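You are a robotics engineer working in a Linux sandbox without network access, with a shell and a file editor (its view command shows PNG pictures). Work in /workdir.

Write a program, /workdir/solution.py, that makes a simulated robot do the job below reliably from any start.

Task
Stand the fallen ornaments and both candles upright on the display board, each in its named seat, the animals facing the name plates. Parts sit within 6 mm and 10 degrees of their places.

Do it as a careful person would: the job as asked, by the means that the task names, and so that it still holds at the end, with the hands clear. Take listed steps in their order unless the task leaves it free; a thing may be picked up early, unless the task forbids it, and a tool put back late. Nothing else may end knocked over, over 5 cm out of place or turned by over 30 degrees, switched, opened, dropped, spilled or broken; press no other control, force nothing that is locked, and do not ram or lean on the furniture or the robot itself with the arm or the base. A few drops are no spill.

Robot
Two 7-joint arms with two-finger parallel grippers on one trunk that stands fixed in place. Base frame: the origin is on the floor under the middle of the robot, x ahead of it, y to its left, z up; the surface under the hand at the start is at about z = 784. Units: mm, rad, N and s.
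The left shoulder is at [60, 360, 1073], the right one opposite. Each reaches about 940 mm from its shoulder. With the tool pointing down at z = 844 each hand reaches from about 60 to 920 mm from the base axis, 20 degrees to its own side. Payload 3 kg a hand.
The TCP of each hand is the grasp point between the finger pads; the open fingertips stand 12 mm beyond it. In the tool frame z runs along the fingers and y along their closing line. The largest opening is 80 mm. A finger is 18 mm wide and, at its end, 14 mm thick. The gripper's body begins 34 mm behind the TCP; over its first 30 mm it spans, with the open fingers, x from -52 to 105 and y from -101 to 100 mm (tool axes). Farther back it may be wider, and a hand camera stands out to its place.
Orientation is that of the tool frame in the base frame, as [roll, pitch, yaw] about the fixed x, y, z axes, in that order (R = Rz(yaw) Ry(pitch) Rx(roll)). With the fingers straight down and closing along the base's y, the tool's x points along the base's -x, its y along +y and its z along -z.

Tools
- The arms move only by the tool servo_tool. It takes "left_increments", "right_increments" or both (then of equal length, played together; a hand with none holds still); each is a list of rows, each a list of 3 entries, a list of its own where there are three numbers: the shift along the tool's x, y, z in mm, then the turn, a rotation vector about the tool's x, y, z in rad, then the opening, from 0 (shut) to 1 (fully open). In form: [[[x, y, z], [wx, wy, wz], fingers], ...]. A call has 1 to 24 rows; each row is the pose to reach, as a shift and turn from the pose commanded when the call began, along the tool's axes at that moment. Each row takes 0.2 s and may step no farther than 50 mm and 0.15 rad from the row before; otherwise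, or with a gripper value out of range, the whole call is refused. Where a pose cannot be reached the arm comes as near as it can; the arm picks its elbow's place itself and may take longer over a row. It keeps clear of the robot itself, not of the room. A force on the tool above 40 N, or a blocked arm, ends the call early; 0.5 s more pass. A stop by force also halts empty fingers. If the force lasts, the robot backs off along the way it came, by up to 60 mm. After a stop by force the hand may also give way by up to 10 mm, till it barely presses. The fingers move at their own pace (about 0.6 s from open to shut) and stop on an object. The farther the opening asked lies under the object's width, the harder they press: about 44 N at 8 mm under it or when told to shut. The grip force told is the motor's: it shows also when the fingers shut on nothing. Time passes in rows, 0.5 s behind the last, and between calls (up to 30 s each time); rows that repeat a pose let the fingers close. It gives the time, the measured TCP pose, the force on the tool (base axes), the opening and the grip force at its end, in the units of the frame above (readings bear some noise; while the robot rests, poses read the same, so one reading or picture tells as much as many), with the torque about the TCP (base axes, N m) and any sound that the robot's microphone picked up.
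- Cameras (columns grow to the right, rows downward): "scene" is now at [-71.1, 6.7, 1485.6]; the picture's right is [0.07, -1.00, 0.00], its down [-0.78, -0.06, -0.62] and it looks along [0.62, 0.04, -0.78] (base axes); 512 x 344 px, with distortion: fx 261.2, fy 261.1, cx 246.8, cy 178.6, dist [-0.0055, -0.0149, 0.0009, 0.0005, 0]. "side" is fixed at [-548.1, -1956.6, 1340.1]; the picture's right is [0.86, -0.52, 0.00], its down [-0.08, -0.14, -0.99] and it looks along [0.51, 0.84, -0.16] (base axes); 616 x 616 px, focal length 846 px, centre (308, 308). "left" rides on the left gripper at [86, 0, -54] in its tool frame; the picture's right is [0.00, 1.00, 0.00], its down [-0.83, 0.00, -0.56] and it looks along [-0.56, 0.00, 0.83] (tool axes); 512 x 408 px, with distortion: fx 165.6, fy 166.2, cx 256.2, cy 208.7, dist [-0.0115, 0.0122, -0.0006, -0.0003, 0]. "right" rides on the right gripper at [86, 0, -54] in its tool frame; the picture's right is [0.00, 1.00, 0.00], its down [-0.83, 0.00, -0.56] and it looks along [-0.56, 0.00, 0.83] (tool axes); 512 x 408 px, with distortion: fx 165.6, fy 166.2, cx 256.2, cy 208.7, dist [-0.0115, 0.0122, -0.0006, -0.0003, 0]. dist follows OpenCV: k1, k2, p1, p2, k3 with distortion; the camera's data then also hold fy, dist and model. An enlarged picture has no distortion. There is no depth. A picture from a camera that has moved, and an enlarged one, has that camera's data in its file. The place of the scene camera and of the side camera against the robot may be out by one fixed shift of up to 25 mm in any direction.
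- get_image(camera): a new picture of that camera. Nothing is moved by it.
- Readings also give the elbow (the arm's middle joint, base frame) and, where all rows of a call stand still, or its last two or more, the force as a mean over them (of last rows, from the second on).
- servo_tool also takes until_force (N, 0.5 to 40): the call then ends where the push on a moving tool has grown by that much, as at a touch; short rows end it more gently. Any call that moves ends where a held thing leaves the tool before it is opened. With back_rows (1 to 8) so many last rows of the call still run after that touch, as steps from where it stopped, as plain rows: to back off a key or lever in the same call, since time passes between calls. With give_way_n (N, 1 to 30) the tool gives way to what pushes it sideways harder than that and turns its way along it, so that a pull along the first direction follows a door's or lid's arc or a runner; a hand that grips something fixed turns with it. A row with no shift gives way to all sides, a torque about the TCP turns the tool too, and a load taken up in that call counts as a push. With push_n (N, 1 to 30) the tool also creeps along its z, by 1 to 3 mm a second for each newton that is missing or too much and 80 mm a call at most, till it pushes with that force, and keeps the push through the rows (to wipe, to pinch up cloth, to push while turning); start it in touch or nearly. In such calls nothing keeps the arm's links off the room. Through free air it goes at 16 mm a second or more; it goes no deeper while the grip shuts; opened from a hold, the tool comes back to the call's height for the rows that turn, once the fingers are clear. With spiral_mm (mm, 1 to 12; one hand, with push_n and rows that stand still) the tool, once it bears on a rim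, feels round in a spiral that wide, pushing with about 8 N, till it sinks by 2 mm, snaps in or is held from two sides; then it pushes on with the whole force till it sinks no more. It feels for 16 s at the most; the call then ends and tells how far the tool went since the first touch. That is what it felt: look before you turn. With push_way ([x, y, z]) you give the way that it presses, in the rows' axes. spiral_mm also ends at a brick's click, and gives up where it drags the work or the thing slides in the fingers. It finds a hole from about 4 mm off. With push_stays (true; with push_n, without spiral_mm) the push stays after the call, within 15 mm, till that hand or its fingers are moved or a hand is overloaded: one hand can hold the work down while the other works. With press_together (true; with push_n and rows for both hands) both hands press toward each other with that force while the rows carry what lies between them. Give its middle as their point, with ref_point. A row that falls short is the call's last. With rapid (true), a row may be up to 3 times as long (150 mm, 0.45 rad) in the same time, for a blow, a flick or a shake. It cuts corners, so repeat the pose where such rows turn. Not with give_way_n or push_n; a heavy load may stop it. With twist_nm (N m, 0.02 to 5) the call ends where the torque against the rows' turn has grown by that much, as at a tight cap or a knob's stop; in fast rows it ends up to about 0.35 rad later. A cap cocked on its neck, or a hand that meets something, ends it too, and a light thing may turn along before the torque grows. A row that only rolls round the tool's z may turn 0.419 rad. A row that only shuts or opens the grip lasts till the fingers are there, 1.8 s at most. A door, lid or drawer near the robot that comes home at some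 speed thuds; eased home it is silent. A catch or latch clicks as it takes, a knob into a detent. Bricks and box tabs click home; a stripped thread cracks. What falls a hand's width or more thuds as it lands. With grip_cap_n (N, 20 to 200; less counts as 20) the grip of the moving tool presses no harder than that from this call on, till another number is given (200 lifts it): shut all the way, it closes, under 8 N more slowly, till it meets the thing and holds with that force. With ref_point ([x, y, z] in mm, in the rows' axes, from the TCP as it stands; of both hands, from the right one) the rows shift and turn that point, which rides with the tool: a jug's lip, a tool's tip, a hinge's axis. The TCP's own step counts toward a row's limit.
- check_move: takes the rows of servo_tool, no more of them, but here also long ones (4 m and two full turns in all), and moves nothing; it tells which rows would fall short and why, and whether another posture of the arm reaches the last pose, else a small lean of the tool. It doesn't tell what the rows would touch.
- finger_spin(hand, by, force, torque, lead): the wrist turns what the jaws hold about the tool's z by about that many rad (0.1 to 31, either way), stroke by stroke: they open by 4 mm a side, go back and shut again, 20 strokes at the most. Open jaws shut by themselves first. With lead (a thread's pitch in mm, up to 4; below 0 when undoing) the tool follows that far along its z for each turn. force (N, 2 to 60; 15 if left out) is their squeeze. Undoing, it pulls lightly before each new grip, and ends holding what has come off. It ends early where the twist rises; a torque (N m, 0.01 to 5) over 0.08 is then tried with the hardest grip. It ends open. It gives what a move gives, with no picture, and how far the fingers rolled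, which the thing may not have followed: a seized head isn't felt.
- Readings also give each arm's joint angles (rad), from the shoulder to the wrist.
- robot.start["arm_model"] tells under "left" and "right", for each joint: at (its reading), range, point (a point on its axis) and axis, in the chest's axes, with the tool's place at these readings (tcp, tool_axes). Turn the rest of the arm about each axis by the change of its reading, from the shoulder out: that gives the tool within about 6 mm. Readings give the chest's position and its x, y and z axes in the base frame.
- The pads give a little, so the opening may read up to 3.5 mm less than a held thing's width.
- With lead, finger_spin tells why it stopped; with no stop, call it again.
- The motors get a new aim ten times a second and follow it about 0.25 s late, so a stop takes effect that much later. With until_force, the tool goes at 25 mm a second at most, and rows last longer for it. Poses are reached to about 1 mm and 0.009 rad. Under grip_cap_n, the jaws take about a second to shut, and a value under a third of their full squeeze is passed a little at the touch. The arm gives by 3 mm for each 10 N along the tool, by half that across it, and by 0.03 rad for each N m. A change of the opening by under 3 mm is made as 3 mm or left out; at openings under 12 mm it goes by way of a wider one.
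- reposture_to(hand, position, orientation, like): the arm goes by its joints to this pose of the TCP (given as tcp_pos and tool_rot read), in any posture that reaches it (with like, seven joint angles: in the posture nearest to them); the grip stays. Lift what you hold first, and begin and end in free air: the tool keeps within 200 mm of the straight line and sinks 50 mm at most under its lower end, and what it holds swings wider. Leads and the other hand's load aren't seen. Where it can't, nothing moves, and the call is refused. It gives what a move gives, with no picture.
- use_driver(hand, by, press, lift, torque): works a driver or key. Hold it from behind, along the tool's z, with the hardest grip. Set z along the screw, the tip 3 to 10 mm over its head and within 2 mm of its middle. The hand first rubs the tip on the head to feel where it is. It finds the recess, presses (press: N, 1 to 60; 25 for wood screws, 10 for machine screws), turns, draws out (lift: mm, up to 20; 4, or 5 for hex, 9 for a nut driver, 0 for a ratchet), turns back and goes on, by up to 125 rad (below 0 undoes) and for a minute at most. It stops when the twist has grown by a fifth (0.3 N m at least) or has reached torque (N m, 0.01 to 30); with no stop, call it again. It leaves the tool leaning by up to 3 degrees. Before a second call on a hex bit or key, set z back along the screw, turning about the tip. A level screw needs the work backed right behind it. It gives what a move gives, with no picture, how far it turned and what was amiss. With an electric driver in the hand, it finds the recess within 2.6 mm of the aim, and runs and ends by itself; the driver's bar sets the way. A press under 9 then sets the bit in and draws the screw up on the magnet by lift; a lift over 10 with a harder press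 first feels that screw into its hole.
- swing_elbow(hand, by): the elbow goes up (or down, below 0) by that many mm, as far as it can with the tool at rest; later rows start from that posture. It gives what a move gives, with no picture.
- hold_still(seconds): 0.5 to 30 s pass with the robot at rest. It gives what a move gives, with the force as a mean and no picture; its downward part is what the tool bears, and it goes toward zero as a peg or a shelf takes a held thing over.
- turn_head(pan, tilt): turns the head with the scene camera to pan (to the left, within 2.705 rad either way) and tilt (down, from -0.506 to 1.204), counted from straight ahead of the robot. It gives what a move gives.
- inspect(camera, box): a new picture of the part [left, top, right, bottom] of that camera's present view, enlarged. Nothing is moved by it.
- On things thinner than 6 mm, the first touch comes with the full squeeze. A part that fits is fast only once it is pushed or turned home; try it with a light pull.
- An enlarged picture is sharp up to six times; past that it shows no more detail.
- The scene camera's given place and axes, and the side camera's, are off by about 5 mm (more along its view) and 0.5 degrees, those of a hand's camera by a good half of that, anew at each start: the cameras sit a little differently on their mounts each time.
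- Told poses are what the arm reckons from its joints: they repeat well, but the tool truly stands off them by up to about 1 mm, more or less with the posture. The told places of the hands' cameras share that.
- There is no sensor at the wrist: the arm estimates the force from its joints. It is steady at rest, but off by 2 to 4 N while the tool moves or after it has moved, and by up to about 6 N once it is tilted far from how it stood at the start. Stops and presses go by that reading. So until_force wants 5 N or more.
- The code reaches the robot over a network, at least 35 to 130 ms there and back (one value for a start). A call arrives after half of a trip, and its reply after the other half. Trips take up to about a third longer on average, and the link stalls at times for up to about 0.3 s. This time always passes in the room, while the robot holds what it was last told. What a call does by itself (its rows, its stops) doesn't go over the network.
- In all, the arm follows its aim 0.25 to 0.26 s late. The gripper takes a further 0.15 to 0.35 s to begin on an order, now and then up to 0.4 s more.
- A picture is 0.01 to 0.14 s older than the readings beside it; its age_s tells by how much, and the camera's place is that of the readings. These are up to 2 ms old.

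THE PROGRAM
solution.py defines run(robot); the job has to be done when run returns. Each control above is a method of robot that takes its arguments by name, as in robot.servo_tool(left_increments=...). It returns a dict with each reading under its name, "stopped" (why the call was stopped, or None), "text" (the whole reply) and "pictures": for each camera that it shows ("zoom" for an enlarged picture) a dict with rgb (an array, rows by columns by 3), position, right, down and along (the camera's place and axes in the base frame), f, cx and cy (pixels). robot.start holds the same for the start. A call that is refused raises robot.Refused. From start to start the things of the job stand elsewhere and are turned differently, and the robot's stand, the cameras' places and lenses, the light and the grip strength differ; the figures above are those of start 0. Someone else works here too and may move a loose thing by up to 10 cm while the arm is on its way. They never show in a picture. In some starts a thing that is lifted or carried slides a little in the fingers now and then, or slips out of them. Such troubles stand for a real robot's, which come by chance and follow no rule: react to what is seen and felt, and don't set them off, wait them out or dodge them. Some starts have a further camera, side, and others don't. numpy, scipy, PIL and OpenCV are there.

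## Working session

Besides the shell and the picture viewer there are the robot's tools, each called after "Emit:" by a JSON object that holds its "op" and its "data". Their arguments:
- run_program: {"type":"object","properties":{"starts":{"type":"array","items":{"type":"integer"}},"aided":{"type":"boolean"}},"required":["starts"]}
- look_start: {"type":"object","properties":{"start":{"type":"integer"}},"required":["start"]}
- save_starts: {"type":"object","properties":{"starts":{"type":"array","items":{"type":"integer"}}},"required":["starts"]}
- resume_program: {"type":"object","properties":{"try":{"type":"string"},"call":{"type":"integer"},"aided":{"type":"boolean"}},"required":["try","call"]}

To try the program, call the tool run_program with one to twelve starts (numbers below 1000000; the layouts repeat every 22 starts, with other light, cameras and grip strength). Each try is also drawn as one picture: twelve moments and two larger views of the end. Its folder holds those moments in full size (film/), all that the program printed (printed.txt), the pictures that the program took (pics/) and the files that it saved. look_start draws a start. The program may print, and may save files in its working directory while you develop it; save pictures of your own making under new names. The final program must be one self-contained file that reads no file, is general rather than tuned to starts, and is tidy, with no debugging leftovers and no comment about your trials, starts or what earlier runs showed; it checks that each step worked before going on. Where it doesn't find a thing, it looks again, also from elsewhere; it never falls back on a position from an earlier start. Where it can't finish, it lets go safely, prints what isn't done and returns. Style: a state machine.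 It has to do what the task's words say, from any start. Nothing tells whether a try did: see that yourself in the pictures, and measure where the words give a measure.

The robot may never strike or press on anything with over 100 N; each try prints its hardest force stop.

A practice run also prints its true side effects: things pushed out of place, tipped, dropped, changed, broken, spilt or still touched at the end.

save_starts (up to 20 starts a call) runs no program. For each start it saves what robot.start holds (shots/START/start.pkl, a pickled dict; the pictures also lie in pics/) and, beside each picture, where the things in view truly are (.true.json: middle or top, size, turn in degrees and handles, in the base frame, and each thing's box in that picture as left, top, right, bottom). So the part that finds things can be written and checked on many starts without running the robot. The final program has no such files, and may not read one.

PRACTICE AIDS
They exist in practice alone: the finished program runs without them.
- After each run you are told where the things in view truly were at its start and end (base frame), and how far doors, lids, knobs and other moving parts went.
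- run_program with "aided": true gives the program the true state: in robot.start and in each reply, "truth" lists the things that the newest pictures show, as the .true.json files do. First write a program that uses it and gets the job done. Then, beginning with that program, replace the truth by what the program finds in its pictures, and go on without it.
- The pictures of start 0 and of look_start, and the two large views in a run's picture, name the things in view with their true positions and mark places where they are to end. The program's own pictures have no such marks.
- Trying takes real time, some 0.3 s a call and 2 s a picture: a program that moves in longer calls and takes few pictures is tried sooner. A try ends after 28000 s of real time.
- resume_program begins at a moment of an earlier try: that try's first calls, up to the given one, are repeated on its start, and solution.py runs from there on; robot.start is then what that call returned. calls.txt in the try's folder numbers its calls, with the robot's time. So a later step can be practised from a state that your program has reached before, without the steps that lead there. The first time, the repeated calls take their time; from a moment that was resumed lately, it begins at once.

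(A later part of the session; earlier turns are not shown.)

```bash
cd /workdir && cat > tools/sub.py <<'EOF'
def sub(f,a,b,n=1):
    f='/workdir/'+f; s=open(f).read(); assert s.count(a)>=1,(f,a); open(f,'w').write(s.replace(a,b) if n==0 else s.replace(a,b,n))
def between(f,a,b,new):
    f='/workdir/'+f; s=open(f).read(); i=s.index(a); j=s.index(b,i) if b else len(s); open(f,'w').write(s[:i]+new+s[j:])
EOF
PYTHONPATH=tools python3 - <<'EOF'
from sub import *
f='src/70_plans.py'
between(f,'def plan_shifting','def mutual_gaps','''def plan_shifting(hand, thing, grasp, frame):
    """A reach that lays the thing down as it lay at this pose, but a little farther from the others."""
    def room(places):
        return ball_gaps(move_balls(np.array(places), shape.balls), others)

    cell, shape = hand.cell, thing.shape
    others, obstacles = np.vstack([(0, 0, -1e4, 0), *cell.screens(thing)]), cell.obstacles(hand, thing, parked=True)
    shifts = np.array([(x, side * y, 0) for x in (-5, -15, -30) for y in range(30, 81, 10) for side in (1, -1)], float)
    costs = np.linalg.norm(shifts, axis=1) / 150 + crowding(-shifts[:, 0], 0, 15) / 2
    places, halfway = (np.array([shifted(frame, cell.board[:3, :3] @ shift * part) for shift in shifts]) for part in (1, 0.5))
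    ways, feet = approaches(places @ grasp.tool), apply(inverse(cell.board) @ places, shape.spheres[:, :3])
    costs += crowding(room(places), 5, 100) + np.where(room(halfway) < room([frame]), np.inf, 0)
    costs += crowding(clearance(obstacles, np.concatenate([ways, shifted(halfway @ grasp.tool, Z * 12)[:, None]], 1), grasp.opening), 1, 10)
    costs += crowding((feet[..., :2] - FURNITURE[0][0][:2]).min((1, 2)), 25, 50)
    costs += crowding((np.abs(feet[..., :2]) - BOARD_HALF).max(2).min(1), 6, 12)
    reach = next(reaches(hand, ways, costs, obstacles), None)
    if reach:
        reach.place = places[reach.number]
    return reach


''')
sub(f,'def pick_options(cell, thing):','def pick_options(cell, thing, rough):')
sub(f,'''    for grasp in shape.grasps:
        tools = frames @ grasp.tool''','''    for grasp in [grasp for grasp in shape.grasps if rough or not grasp.rough]:
        tools = frames @ grasp.tool''')
sub(f,'pick_options(cell, thing)\n','pick_options(cell, thing, "shift" in purposes)\n')
sub(f,'''    if grasp.rough and purpose != "shift":
        return np.inf
''','')
sub(f,'crowding(clearance(obstacles, passed, opening), 1.5, 9)','crowding(clearance(obstacles, passed, opening), 1, 9)')
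f='src/80_skills.py'
sub(f,'''    if not grasp.width - 9 < width <''','''    least = 0.6 * thing.shape.least_width if grasp.rough else grasp.width - 9
    if not least < width <''')
sub('src/60_cell.py','self.picks = self.setbacks = 0','self.picks = self.shifts = self.setbacks = 0')
f='src/90_job.py'
sub(f,'self.replans = self.troubles = self.shifts = 0','self.replans = self.troubles = 0')
sub(f,'MOST_TROUBLES, MOST_PICKS, MOST_REPLANS = 30, 8, 4','MOST_TROUBLES, MOST_PICKS, MOST_SHIFTS, MOST_REPLANS = 30, 9, 3, 4')
between(f,'        crowded = [','        lost = [','''        in_the_way = [pot for pot in pots if not pot.shifts
                      and any(ball_gaps(thing.balls[None], pot.balls)[0] < POT_ROOM for thing in small)]
        rounds = ((in_the_way, SHIFT), (small, WAYS_TO_SEAT), (pots if small else [], SHIFT), (small, LAY), (small, SHIFT),
                  (pots, WAYS_TO_SEAT), (pots, LAY))
        return [(thing, purposes) for things, purposes in rounds for thing in things
                if purposes != SHIFT or thing.shifts < MOST_SHIFTS]

    def choose(self):
        looks = {}
        for self.thing, self.purposes in self.agenda():
            self.views = looks[self.thing] = looks.get(self.thing) or examine(self.cell, self.thing)
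            if check_seat(self.cell, self.thing, self.views):
                return self.survey
            self.reach, self.replans = plan_pick(self.cell, self.thing, self.purposes), 0
            if self.reach:
                return self.pick
''')
sub(f,'WAYS_TO_SEAT = ("seat", "stand", "pass")','WAYS_TO_SEAT, LAY, SHIFT = ("seat", "stand", "pass"), ("lay",), ("shift",)')
sub(f,'self.shifts += 1','self.thing.shifts += 1')
sub(f,'purposes = ("lay",) if','purposes = LAY if')
sub('dev/plan0.py','j.shifts+=1','t.shifts+=1')
EOF
cat > /tmp/p1.py <<'EOF'
for n in map(int,sys.argv[1:]):
    c,F=layout(n); j=Job(c.robot); j.cell=c
    for t in c.things[:-1]:
        t.seat=c.free_seats(t)[0]; t.pose=t.seat.poses(c.board)[0]
    t=c.things[-1]; t.pose=shifted(t.pose,(-20,-50,0)); print('start',n,c.board[1,3])
    for k in range(4):
        t0=time.time()
        for t,p in j.agenda():
            r=plan_pick(c,t,p)
            if r: break
            print('   --',t.name,p)
        else: break
        o=plan_onward(r.hand,t,r.grasp,r.purpose,r.place); s=say(r); t.picks+=1
        if r.purpose=='pass':
            g=o.takes.grasp; s+=f" -> at{g.tool[:3,3].round()} lean{g.lean:.0f} pc{partners(t.shape,r.grasp)[0][0]:.1f} c{o.cost:.1f} meet {six(o.goal@inverse(r.grasp.tool)).round()}"; o=plan_seating(r.hand.other,t,g)
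        print('  ',t.name,s,f'on{o.cost:.1f} {o.goal[:3,2]} {six(o.place).round()} {time.time()-t0:.1f}s'); t.pose,t.seat=o.place,o.seat
EOF
cat dev/plan0.py /tmp/p1.py > /tmp/pot.py; tools/run.sh /tmp/pot.py 13 0 18 1 19
```

```text
start 13 -85.0
   -- flowers ('seat', 'stand', 'pass')
   flowers r lay c15.5 at[-19.   0.  64.] lean120/36 w72 on1.0 [-0.44 -0.4  -0.81] [ 346.  184.  813.  -20.   83. -154.] 2.8s
   flowers l pass c10.6 at[-19.   0.  64.] lean120/36 w72 -> at[19. -0. 64.] lean80 pc2.7 c6.8 meet [418.  45. 933.  60.  -2. -34.] on2.6 [-0.98  0.   -0.17] [ 529. -383.  795.    0.    0.   -0.] 2.5s
start 0 -35.0
   flowers l pass c16.3 at[-19.   0.  34.] lean120/36 w63 -> at[19. -0. 54.] lean80 pc2.7 c8.6 meet [ 425.   -8.  949.   68.   21. -109.] on3.1 [ 0.    0.98 -0.17] [ 529. -333.  795.    0.    0.  -90.] 7.8s
start 18 15.0
   flowers l pass c10.0 at[-19.   0.  64.] lean120/36 w72 -> at[19. -0. 64.] lean80 pc2.7 c4.6 meet [385.  22. 905.   0.  20. -90.] on2.6 [-0.98  0.   -0.17] [ 529. -283.  795.    0.    0.   -0.] 2.3s
start 1 65.0
   flowers l pass c9.9 at[-19.   0.  64.] lean120/36 w72 -> at[19. -0. 64.] lean80 pc2.7 c4.7 meet [385.  22. 905.   0.  20. -90.] on2.7 [-0.98  0.   -0.17] [ 529. -233.  795.    0.    0.   -0.] 2.3s
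start 19 115.0
   flowers l pass c9.9 at[-19.   0.  64.] lean120/36 w72 -> at[19. -0. 64.] lean80 pc2.7 c4.8 meet [385.  22. 905.   0.  20. -90.] on2.7 [ 0.    0.98 -0.17] [ 529. -183.  795.    0.    0.  -90.] 2.3s
```

```bash
cd /workdir && PYTHONPATH=tools python3 - <<'EOF'
from sub import *
f='src/70_plans.py'
sub(f,'''    costs = [np.abs(attitude) @ (0.004, 0.002, 0.004) + place[2] / 100 for place in MEETING_PLACES for attitude in attitudes]
''','''    tolls = (0.004, 0.04, 0.02) if upright else (0.004, 0.002, 0.004)
    costs = [np.abs(attitude) @ tolls + place[2] / 100 for place in MEETING_PLACES for attitude in attitudes]
''')
f='src/66_search.py'
sub(f,'''    """Fits a thing that rests somewhere to the views, the newest first; that one has to bear it out."""''',
'''    """Fits a thing that rests somewhere to the views, the newest first. Older ones count as far as that one bears them out."""''')
between(f,'    current = views[:1] +','def examine','''    for count in range(len(views), 1, -1):
        joint = [fit_resting(shape, guess, views[:count], screens, reaches)
                 for guess, reaches in ((thing.pose, NEAR_SEARCH), (frame, NEAR_SEARCH), (frame, WIDE_SEARCH))]
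        scores = np.array([[agreement(shape, one, view, screens) for view in views[:count]] for one in joint])
        best = scores.sum(1).argmax()
        if scores[best, 0] > score - 0.06:
            frame = joint[best]
            break
    thing.pose = frame


''')
EOF
cat > dev/only.py <<'EOF'

# ---- experiment: only some things, by start number
import os
START=int(os.getcwd().split('start')[-1].split('_')[0])
ONLY=PLAN.get(START)
_ag=Job.agenda
def _agenda(s): return [(t,p) for t,p in _ag(s) if not ONLY or t.name in ONLY or (t.name=='flowers' and p==SHIFT and t.shifts<1)]
Job.agenda=_agenda
EOF
echo "PLAN={13:['flowers'],2:['flowers'],0:['candle'],8:['tiger'],14:['candle']}" > /tmp/plan.py
(tools/run.sh /tmp/play.py 0 8 14 9 > /tmp/play.txt 2>&1 &) ; tools/run.sh /tmp/play.py 1 6 18 16 | cut -c1-150 | grep -v -E "^   -- |^   (spray|flowers r shift)"; sleep 5;  cut -c1-150 /tmp/play.txt | grep -v -E "^   -- |^   (spray|panda|lion|flowers r shift)"
```

```text
start 1 freshener False
   panda l pass c16.6 at[ 0. -6. 33.] lean100/3 w35 -> at[28.  0. 38.] lean40 pc7.1 c3.4 on2.6 4.4s
   rhino r pass c14.9 at[-1. -5. 32.] lean129/19 w35 -> at[25.  0. 33.] lean30 pc2.9 c4.3 on2.6 4.6s
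   lion l pass c11.7 at[-1. -6. 37.] lean90/11 w26 -> at[26.  0. 33.] lean30 pc2.8 c2.8 on1.6 4.5s
   candle l seat c1.3 at[ 0.  0. 40.] lean10/9 w50 on0.5 3.1s
start 0 freshener False
Traceback (most recent call last):
  File "/tmp/all_2428.py", line 2357, in <module>
    for n in map(int,sys.argv[1:]): play(n); sys.stdout.flush()
                                    ~~~~^^^
  File "/tmp/all_2428.py", line 2352, in play
    if r.purpose=='shift': j.shifts+=1; s+=f' {(o.place-t.pose)[:3,3]}'
                           ^^^^^^^^
AttributeError: 'Job' object has no attribute 'shifts'. Did you mean: 'shift'?Traceback (most recent call last):
  File "/tmp/all_2429.py", line 2357, in <module>
    for n in map(int,sys.argv[1:]): play(n); sys.stdout.flush()
                                    ~~~~^^^
  File "/tmp/all_2429.py", line 2352, in play
    if r.purpose=='shift': j.shifts+=1; s+=f' {(o.place-t.pose)[:3,3]}'
                           ^^^^^^^^
AttributeError: 'Job' object has no attribute 'shifts'. Did you mean: 'shift'?
```

```bash
cd /workdir && grep -h -E "PROBE" runs/019*/log.txt runs/024_start0/log.txt | cut -c1-170 | head -24; grep -n "def animal_grips" -A8 runs/017*/solution.py runs/018*/solution.py runs/019*/solution.py | cut -c1-220; for r in 017 018; do grep -E "TROUBLE|plan |grip |stop" runs/$r*/log.txt | cut -c1-170 | head -14; done
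```

```text
   PROBE panda 18 33 gap 2.2 short 0.7 w 35.0 35.0 df [ 0.17  0.24 -0.08] giver w 32.5
   PROBE panda 21 33 gap 3.6 short 0.6 w 35.1 35.1 df [ 0.09  0.3  -0.07] giver w 32.5
   PROBE panda 24 33 gap 4.0 short 0.4 w 34.6 34.6 df [-0.02 -0.2  -0.27] giver w 32.5
   PROBE panda 27 33 gap 4.8 short 0.6 w 34.6 34.6 df [-0.4   0.13  0.34] giver w 32.5
   PROBE panda 21 38 gap 2.9 short 0.5 w 34.6 34.6 df [ 0.35  0.49 -0.05] giver w 32.5
   PROBE panda 24 38 gap 5.2 short 0.7 w 34.6 34.6 df [-0.25 -0.18  0.48] giver w 32.5
   PROBE panda 27 38 gap 6.1 short 0.3 w 32.3 32.3 df [ 0.59  0.65 -0.22] giver w 32.5
   PROBE tiger 18 33 gap 3.4 short 0.6 w 33.1 33.1 df [ 0.06 -0.38  1.01] giver w 30.4
   PROBE tiger 21 33 gap 4.2 short 0.3 w 33.1 33.1 df [ 0.15  0.06 -0.25] giver w 30.4
   PROBE tiger 24 33 gap 4.0 short 0.6 w 32.8 32.8 df [-0.21 -0.4   0.02] giver w 30.4
   PROBE tiger 27 33 gap 4.3 short 0.9 w 33.1 33.1 df [ 0.61  1.07 -0.71] giver w 30.4
   PROBE tiger 21 38 gap 9.1 short 0.7 w 32.8 32.8 df [-0.68  0.2  -0.59] giver w 30.4
   PROBE tiger 24 38 gap 9.4 short 0.8 w 33.1 33.1 df [-0.46  0.41  0.16] giver w 30.4
   PROBE tiger 27 38 gap 9.6 short 0.4 w 33.1 33.1 df [-0.17  0.13 -0.07] giver w 30.4
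runs/017_start0/solution.py:462:def animal_grips(hip, waist, shoulder, height):
runs/017_start0/solution.py-463-    """By the flanks, or from back to belly between the legs."""
runs/017_start0/solution.py-464-    flanks = [((x, 0, height), Y, ALL_ROUND, abs(x - waist) / 60) for x in np.linspace(hip, shoulder, 5)]
runs/017_start0/solution.py-465-    return flanks + [((waist, 0, height), turn(X, roll) @ Z, ALL_ROUND, abs(roll) / 100) for roll in range(-40, 41, 10)]
runs/017_start0/solution.py-466-
runs/017_start0/solution.py-467-
runs/017_start0/solution.py-468-def pot_grips():
runs/017_start0/solution.py-469-    """From each of the four sides, almost level, under the leaves."""
runs/017_start0/solution.py-470-    return [(turn(Z, yaw) @ (-19.5, 0, z), turn(Z, yaw) @ Y, (-90, -84, -78), (62 - z) / 100)
--
runs/018_start0/solution.py:462:def animal_grips(hip, waist, shoulder, height):
runs/018_start0/solution.py-463-    """By the flanks, or from back to belly between the legs."""
runs/018_start0/solution.py-464-    flanks = [((x, 0, height), Y, ALL_ROUND, abs(x - waist) / 60) for x in np.linspace(hip, shoulder, 5)]
runs/018_start0/solution.py-465-    return flanks + [((waist, 0, height), turn(X, roll) @ Z, ALL_ROUND, abs(roll) / 100) for roll in range(-40, 41, 10)]
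runs/018_start0/solution.py-466-
runs/018_start0/solution.py-467-
runs/018_start0/solution.py-468-def pot_grips():
runs/018_start0/solution.py-469-    """From each of the four sides, almost level, under the leaves."""
runs/018_start0/solution.py-470-    return [(turn(Z, yaw) @ (-19.5, 0, z), turn(Z, yaw) @ Y, (-90, -84, -78), (62 - z) / 100)
--
runs/019_start13/solution.py:478:def animal_grips(waist, shoulder):
runs/019_start13/solution.py-479-    """By the flanks at the waist or the shoulders, or from back to belly between the legs; each is (x, z)."""
runs/019_start13/solution.py-480-    flanks = [((waist[0], 0, waist[1]), Y, ALL_ROUND, 0)]
runs/019_start13/solution.py-481-    flanks += [((shoulder[0] + ahead, 0, shoulder[1]), Y, range(0, 41, 10), 0.3 + ahead / 6) for ahead in (0, 2.5, 5)]
runs/019_start13/solution.py-482-    return flanks + [((waist[0] - back, 0, waist[1]), turn(X, roll) @ Z, ALL_ROUND, abs(roll) / 100 + back / 20)
runs/019_start13/solution.py-483-                     for roll in range(-40, 41, 10) for back in (0, 3)]
runs/019_start13/solution.py-484-
runs/019_start13/solution.py-485-
runs/019_start13/solution.py-486-def pot_grips():
   plan flowers right shift cost 0.8 [ 647. -256.  837.  179.    6.  166.] at [-22.   0.  30.] lean 90 w 63
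   grip off [-0.4  0.1 -0.5 -0.2  0.1  0.1] force [0.2, 2.1, 2.0]
   grip 62.8 62.9 44.5 [1.2, 0.2, 0.0]
   plan panda left pass cost 7.8 [665.   9. 810. 175.  -3.  -1.] at [ 0. -6. 34.] lean 100 w 34
   grip off [ 0.4 -0.  -0.5  0.3 -0.2  0.4] force [1.7, -0.7, 3.3]
   grip 33.1 33.6 43.5 [1.8, -0.8, 3.3]
   plan flowers right shift cost 0.8 [ 647. -256.  836.  179.    6.  166.] at [-22.   0.  30.] lean 90 w 63
   grip off [ 0.2  0.  -0.4  0.  -0.2  0.2] force [0.4, 0.1, 1.4]
   grip 62.4 62.9 44.1 [-0.2, -0.2, 2.6]
   plan panda left pass cost 7.7 [665.   9. 810. 176.  -4.  -1.] at [ 0. -6. 34.] lean 100 w 34
   grip off [ 0.4  0.5 -0.8 -0.3  0.3  0.3] force [0.2, -1.3, 2.1]
   grip 33.1 33.6 43.7 [0.2, -1.5, 2.3]
      stop 78 servo_tool left stopped in row 16 (left hand): the force on the tool changed by as muc [664.8   8.5 810.7] [1.2 1.3 1.3]
      stop 79 servo_tool left stopped in row 3 (left hand): the force on the tool changed by as much [664.9   8.3 810.7] [1.9 1.2 0.5]
   TROUBLE there was no way on for the panda
   plan panda left pass cost 7.7 [665.   9. 810. 176.  -4.  -1.] at [ 0. -6. 34.] lean 100 w 34
   grip off [ 0.8 -0.2  0.2 -0.  -0.2 -0.1] force [-2.9, -0.7, 3.2]
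   grip 33.1 33.6 44.2 [-2.4, -0.7, 2.3]
      stop 97 servo_tool left stopped in row 15 (left hand): the force on the tool changed by as muc [666.2   8.1 810.4] [ 0.6 -1.3  2.4]
      stop 98 servo_tool left stopped in row 3 (left hand): the force on the tool changed by as much [666.6   8.  810.4] [ 0.5 -1.4  1.9]
```

```bash
cd /workdir; wc -l src/*.py dev/*.py; cat tools/build.sh tools/run.sh tools/brief.sh; cat src/70_plans.py
```

```text
   159 src/10_geometry.py
   158 src/30_arm.py
   259 src/35_shapes.py
    43 src/36_room.py
   231 src/40_hand.py
   152 src/50_camera.py
    94 src/52_board.py
   182 src/54_finder.py
    81 src/60_cell.py
    92 src/62_reach.py
    76 src/64_survey.py
   160 src/66_search.py
   236 src/70_plans.py
   159 src/80_skills.py
   164 src/90_job.py
    58 dev/base.py
    45 dev/bundle.py
    24 dev/collect.py
    12 dev/common.py
    20 dev/e1.py
    16 dev/e2.py
    18 dev/e3.py
    26 dev/e4.py
    33 dev/e5.py
    13 dev/e6.py
    20 dev/e7.py
    22 dev/e8.py
    20 dev/e9.py
    12 dev/ev1.py
    43 dev/f1.py
    24 dev/fake.py
    47 dev/kin.py
    20 dev/minicell.py
    53 dev/offline.py
     8 dev/only.py
    34 dev/plan0.py
    16 dev/record.py
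    74 dev/trace.py
    42 dev/turn.py
    15 dev/view.py
  2961 total
#!/bin/bash
# usage: tools/build.sh [dev files] : solution.py from the modules and optional dev files
cat /workdir/src/*.py "$@" > /workdir/solution.py; python3 -m py_compile /workdir/solution.py && wc -l /workdir/solution.py
#!/bin/bash
# usage: tools/run.sh script.py args : runs the script after all modules and the offline helpers
f=$1; shift; cat /workdir/src/*.py /workdir/dev/offline.py /workdir/dev/fake.py $f > /tmp/all_$$.py; OMP_NUM_THREADS=1 OPENBLAS_NUM_THREADS=1 python3 /tmp/all_$$.py "$@"
#!/bin/bash
# usage: tools/brief.sh run [pattern] : the log without routine lines
cut -c1-${W:-170} /workdir/runs/$1*/log.txt | grep -v -E "^(route|lift|verify|survey|choose|pick) |^   panda (SEAT|\[|None)|grip off|changed by as|watch|^   board \[" | sed 's/  */ /g'


# ------------------------------------------------------------------ planning

APPROACH, HOVER = 70.0, 45.0
SEAT_LEAN, POT_SEAT_LEAN = 41, 86
STANDING_HEADROOM = 6.0
PURPOSES = {"seat": 0.0, "stand": 3.0, "pass": 3.5, "lay": 14.0, "shift": 0.0}
MEETING_PLACES = ((405, 0, 885), (385, 0, 915), (385, 0, 965))


def approaches(tools):
    return np.stack([backed(tools, distance) for distance in (APPROACH, 40, 15, 0)], 1)


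def descents(tools):
    return np.stack([shifted(tools, Z * height) for height in (HOVER, 20, 0)], 1)


def clearance(obstacles, tools, opening):
    """The least clearance of the hand over each row of tool poses (n, k, 4, 4)."""
    flat = tools.reshape(-1, 4, 4)
    gaps = [obstacles.hand_gap(flat[first:first + 200], opening) for first in range(0, len(flat), 200)]
    return np.concatenate(gaps).reshape(tools.shape[:2]).min(1)


def seats_directly(shape, grasp):
    return grasp.lean <= (POT_SEAT_LEAN if shape.leafy else SEAT_LEAN) and not grasp.rough


def plan_lowering(hand, thing, grasp, places, costs, room):
    """A reach that sets the held thing down at one of the places, with this much room round it."""
    cell, tools = hand.cell, places @ grasp.tool
    obstacles, ways = cell.obstacles(hand, thing, parked=True), descents(tools)
    others = np.vstack([(0, 0, -1e4, 0), *cell.screens(thing)])
    costs = costs + crowding(clearance(obstacles, np.concatenate([ways, approaches(tools)], 1), grasp.opening), 2, 10)
    costs += crowding(obstacles.hand_gap(ways[:, 0], grasp.opening), 5, 25) / 2
    for number in np.flatnonzero(np.isfinite(costs)):
        balls = move_balls(places[number], thing.shape.balls)
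        costs[number] += crowding(ball_gaps(balls[None], others)[0], room, 2 * room + 10)
        costs[number] += crowding(obstacles.ball_gap(balls[None] + (0, 0, HOVER, 0))[0], 3, 10)
    reach = next(reaches(hand, ways, costs, obstacles, 48), None)
    if reach:
        reach.place = places[reach.number]
    return reach


def plan_seating(hand, thing, grasp):
    """A reach that sets the held thing into a free seat of its name; the reach's seat says which."""
    cell = hand.cell
    seats, places = zip(*[(seat, place) for seat in cell.free_seats(thing) for place in seat.poses(cell.board)])
    costs = np.array([grasp.lean / 30 + 0.002 * seat.centre[1] * -np.sign(hand.arm.shoulder[1]) for seat in seats])
    reach = plan_lowering(hand, thing, grasp, np.array(places), costs, 2)
    if reach:
        reach.seat = seats[reach.number]
    return reach


def plan_putting(hand, thing, grasp, rotation):
    """A reach that puts the held thing on the free table before the board, tilted as by the rotation."""
    cell, shape = hand.cell, thing.shape
    wanted = 240 if shape.leafy else np.clip(cell.free_seats(thing)[0].centre[1], -120, 120)
    sites = list(itertools.product((-150, -200), range(-240, 241, 80), range(0, 360, 30)))
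    places = np.array([cell.board @ shape.resting(turn(Z, yaw) @ rotation, (x, y, -BOARD_THICKNESS)) for x, y, yaw in sites])
    costs = np.array([abs(y - wanted) / 300 + (-150 - x) / 150 for x, y, _ in sites])
    return plan_lowering(hand, thing, grasp, places, costs, 35)


def plan_shifting(hand, thing, grasp, frame):
    """A reach that lays the thing down as it lay at this pose, but a little farther from the others."""
    def room(places):
        return ball_gaps(move_balls(np.array(places), shape.balls), others)

    cell, shape = hand.cell, thing.shape
    others, obstacles = np.vstack([(0, 0, -1e4, 0), *cell.screens(thing)]), cell.obstacles(hand, thing, parked=True)
    shifts = np.array([(x, side * y, 0) for x in (-5, -15, -30) for y in range(30, 81, 10) for side in (1, -1)], float)
    costs = np.linalg.norm(shifts, axis=1) / 150 + crowding(-shifts[:, 0], 0, 15) / 2
    places, halfway = (np.array([shifted(frame, cell.board[:3, :3] @ shift * part) for shift in shifts]) for part in (1, 0.5))
    ways, feet = approaches(places @ grasp.tool), apply(inverse(cell.board) @ places, shape.spheres[:, :3])
    costs += crowding(room(places), 5, 100) + np.where(room(halfway) < room([frame]), np.inf, 0)
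    costs += crowding(clearance(obstacles, np.concatenate([ways, shifted(halfway @ grasp.tool, Z * 12)[:, None]], 1), grasp.opening), 1, 10)
    costs += crowding((feet[..., :2] - FURNITURE[0][0][:2]).min((1, 2)), 25, 50)
    costs += crowding((np.abs(feet[..., :2]) - BOARD_HALF).max(2).min(1), 6, 12)
    reach = next(reaches(hand, ways, costs, obstacles), None)
    if reach:
        reach.place = places[reach.number]
    return reach


def mutual_gaps(one, other, relative, fine=False):
    """Gaps between two grippers, for poses (n, 4, 4) of the other in the frame of the one."""
    def gaps(gripper, frames, of):
        return gripper.boxes.distance(apply(frames, (of.fine_points if fine else of.points)[:, :3])).min(1)

    return np.minimum(gaps(one, relative, other), gaps(other, inverse(relative), one))


def passing_gap(given, taken, relative):
    """The least gap between the grippers while the taker comes in and the giver draws back."""
    coming = np.array([backed(relative, distance) for distance in (0, 12, 30, 60)])
    going = np.array([shifted(relative, Z * distance) for distance in (0, 12, 30, 60)])
    return min(mutual_gaps(Gripper.at(given.width), Gripper.at(taken.opening), coming, True).min(),
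               mutual_gaps(Gripper.at(given.opening), Gripper.at(taken.width), going, True).min())


@functools.cache
def takings(shape):
    """The grasps by which a second hand may take a thing over, as tool poses in its frame."""
    options = [(grasp, variant @ grasp.tool) for grasp in shape.grasps if seats_directly(shape, grasp)
               for variant in shape.variants(np.eye(4))]
    return [grasp for grasp, _ in options], np.array([tool for _, tool in options])


@functools.cache
def partners(shape, grasp):
    """The best grasps for taking the thing from a hand that holds it like this, with what they cost."""
    grasps, tools = takings(shape)
    relative, own = inverse(grasp.tool) @ tools, np.array([other.cost + other.lean / 30 for other in grasps])
    narrowest = Gripper.at(min(other.opening for other in grasps))
    least, found = own + crowding(mutual_gaps(Gripper.at(grasp.width), narrowest, relative), 2.5, 10), []
    for number in np.argsort(least)[:min(60, np.isfinite(least).sum())]:
        if len(found) > 3 and least[number] > found[3][0]:
            break
        other = grasps[number]
        cost = own[number] + crowding(passing_gap(grasp, other, relative[number]), 2.5, 10)
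        if np.isfinite(cost):
            found = sorted(found + [(float(cost), Grasp(tools[number], other.width, other.cost))], key=lambda one: one[0])
    return found


def meeting_poses(giver, grasp, other, upright):
    """Poses of a thing between the hands, such that each hand comes from its own side and from above."""
    ahead, side = grasp.tool[:3, 2], np.sign(giver.arm.shoulder[1])
    across = unit(other.tool[:3, 2] - ahead)
    down = -Z if upright else ahead + other.tool[:3, 2]
    own = tool_pose((grasp.tool[:3, 3] + other.tool[:3, 3]) / 2, down - across * (down @ across), across)
    attitudes = list(itertools.product((0, 30, -30, 60, -60), (0, 30, 60), (0, 25, -25)))
    frames = [pose(turn(Z, yaw) @ turn(Y, -pitch) @ turn(X, roll)) @ tool_pose((0, 0, 0), -Z, Y * side) @ inverse(own)
              for yaw, pitch, roll in attitudes]
    tolls = (0.004, 0.04, 0.02) if upright else (0.004, 0.002, 0.004)
    costs = [np.abs(attitude) @ tolls + place[2] / 100 for place in MEETING_PLACES for attitude in attitudes]
    return np.array([shifted(frame, place) for place in MEETING_PLACES for frame in frames]), np.array(costs) - min(costs)


def plan_pass(giver, thing, grasp):
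    """The giver's reach to a meeting of the hands; with it comes the taker's reach."""
    cell, taker, obstacles = giver.cell, giver.other, giver.cell.obstacles(without=thing)
    seatings = [(cost, plan_seating(taker, thing, other), other) for cost, other in partners(thing.shape, grasp)[:4]]
    for seating, other in sorted([(cost + reach.cost, other) for cost, reach, other in seatings if reach], key=lambda one: one[0]):
        frames, costs = meeting_poses(giver, grasp, other, thing.shape.leafy)
        costs += crowding(obstacles.ball_gap(move_balls(frames, thing.shape.balls)), 15, 35)
        giving, taking = approaches(frames @ grasp.tool), approaches(frames @ other.tool)
        costs += crowding(np.minimum(clearance(obstacles, giving, grasp.opening), clearance(obstacles, taking, other.opening)), 15, 35)
        costs += sum(hand.arm.postures(ways[:, -1])[1].min(1) for hand, ways in ((giver, giving), (taker, taking))) * 0.7
        for gives in itertools.islice(reaches(giver, giving, costs, obstacles, 24), 6):
            arm = giver.solid(gives.joints[-1], gripper=False)[1]
            way, arms = taking[[gives.number]], Obstacles(obstacles.boxes.boxes, [obstacles.balls, *arm])
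            takes = next(reaches(taker, way, crowding(clearance(arms, way, other.opening), 8, 20), arms), None)
            if takes and Obstacles([(np.eye(4), *ROBOT_STAND)], taker.solid(takes.joints[-1], gripper=False)[1]).hand_gap(
                    giving[gives.number], grasp.opening).min() > 8:
                gives.takes, takes.grasp = takes, other
                gives.cost = (gives.cost + takes.cost) / 2 + seating - seatings[0][0]
                return gives
    return None


def plan_onward(hand, thing, grasp, purpose, picked_at):
    if purpose == "seat":
        return plan_seating(hand, thing, grasp)
    if purpose == "pass":
        return plan_pass(hand, thing, grasp)
    if purpose == "shift":
        return plan_shifting(hand, thing, grasp, picked_at)
    return plan_putting(hand, thing, grasp, np.eye(3) if purpose == "stand" else picked_at[:3, :3])


def purpose_cost(shape, grasp, purpose):
    """How ill a grasp suits a purpose: to seat the thing, stand it up, pass it on, lay it aside or shift it."""
    if purpose == "seat":
        return grasp.lean / 30 if seats_directly(shape, grasp) else np.inf
    if purpose == "stand":
        return float(crowding(grasp.headroom, STANDING_HEADROOM, 16))
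    if purpose == "pass":
        return partners(shape, grasp)[0][0] if partners(shape, grasp) else np.inf
    return 0.0


def pick_obstacles(cell, thing):
    """What a hand must keep clear of to grip the thing, the ground that it lies on included."""
    ground = pose(None, (*thing.centre[:2], min(thing.shape.lowest(thing.pose), cell.ground(thing.centre) + 3)))
    return cell.obstacles(without=thing, more=[(ground, (-70, -70, -9), (70, 70, 0))])


def pick_options(cell, thing, rough):
    """The grasps that there is room for: each with the thing's pose that it belongs to, its way in and its cost."""
    shape, obstacles, options = thing.shape, pick_obstacles(cell, thing), []
    frames, floor = shape.variants(thing.pose), thing.shape.lowest(thing.pose)
    for grasp in [grasp for grasp in shape.grasps if rough or not grasp.rough]:
        tools = frames @ grasp.tool
        lowest = apply(tools, Gripper.at(grasp.opening).points[:, :3])[..., 2].min(1)
        options += [(grasp, frames[k], tools[k]) for k in np.flatnonzero((lowest > floor + 1) & (tools[:, 2, 2] < 0.15))]
    if not options:
        return [], [], None, np.zeros(0)
    grasps, frames, tools = zip(*options)
    ways, openings = approaches(np.array(tools)), np.array([grasp.opening for grasp in grasps])
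    costs, everything = np.array([grasp.cost for grasp in grasps]), cell.obstacles()
    for opening in set(openings):
        same = openings == opening
        passed = np.concatenate([ways[same], shifted(ways[same, -1:], Z * 30)], 1)
        costs[same] += crowding(clearance(obstacles, passed, opening), 1, 9)
        costs[same] += crowding(clearance(everything, ways[same, :1], opening), 4, 25) / 2
    return grasps, frames, ways, costs


def plan_pick(cell, thing, purposes):
    """The best reach to grip the thing for one of the purposes; with it come its grasp and purpose."""
    grasps, frames, ways, costs = pick_options(cell, thing, "shift" in purposes)
    best = None
    for purpose in purposes if np.isfinite(costs).any() else ():
        bound = min(best.cost - PURPOSES[purpose] if best else np.inf, np.sort(costs)[:24][-1] if purpose == "pass" else np.inf)
        totals = np.array([cost + PURPOSES[purpose] + purpose_cost(thing.shape, grasp, purpose) if cost <= bound and cost < np.inf
                           else np.inf for grasp, cost in zip(grasps, costs)])
        for hand in cell.hands.values():
            tried = set()
            for reach in reaches(hand, ways, totals, cell.obstacles(hand, parked=True)):
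                grasp = grasps[reach.number]
                if len(tried) > 8 or (best and reach.cost > best.cost):
                    break
                onward = None if grasp in tried else plan_onward(hand, thing, grasp, purpose, frames[reach.number])
                tried.add(grasp)
                if onward:
                    reach.cost += onward.cost / 2
                    reach.grasp, reach.place, reach.purpose = grasp, frames[reach.number], purpose
                    best = reach if best is None or reach.cost < best.cost else best
                    break
    return best
```

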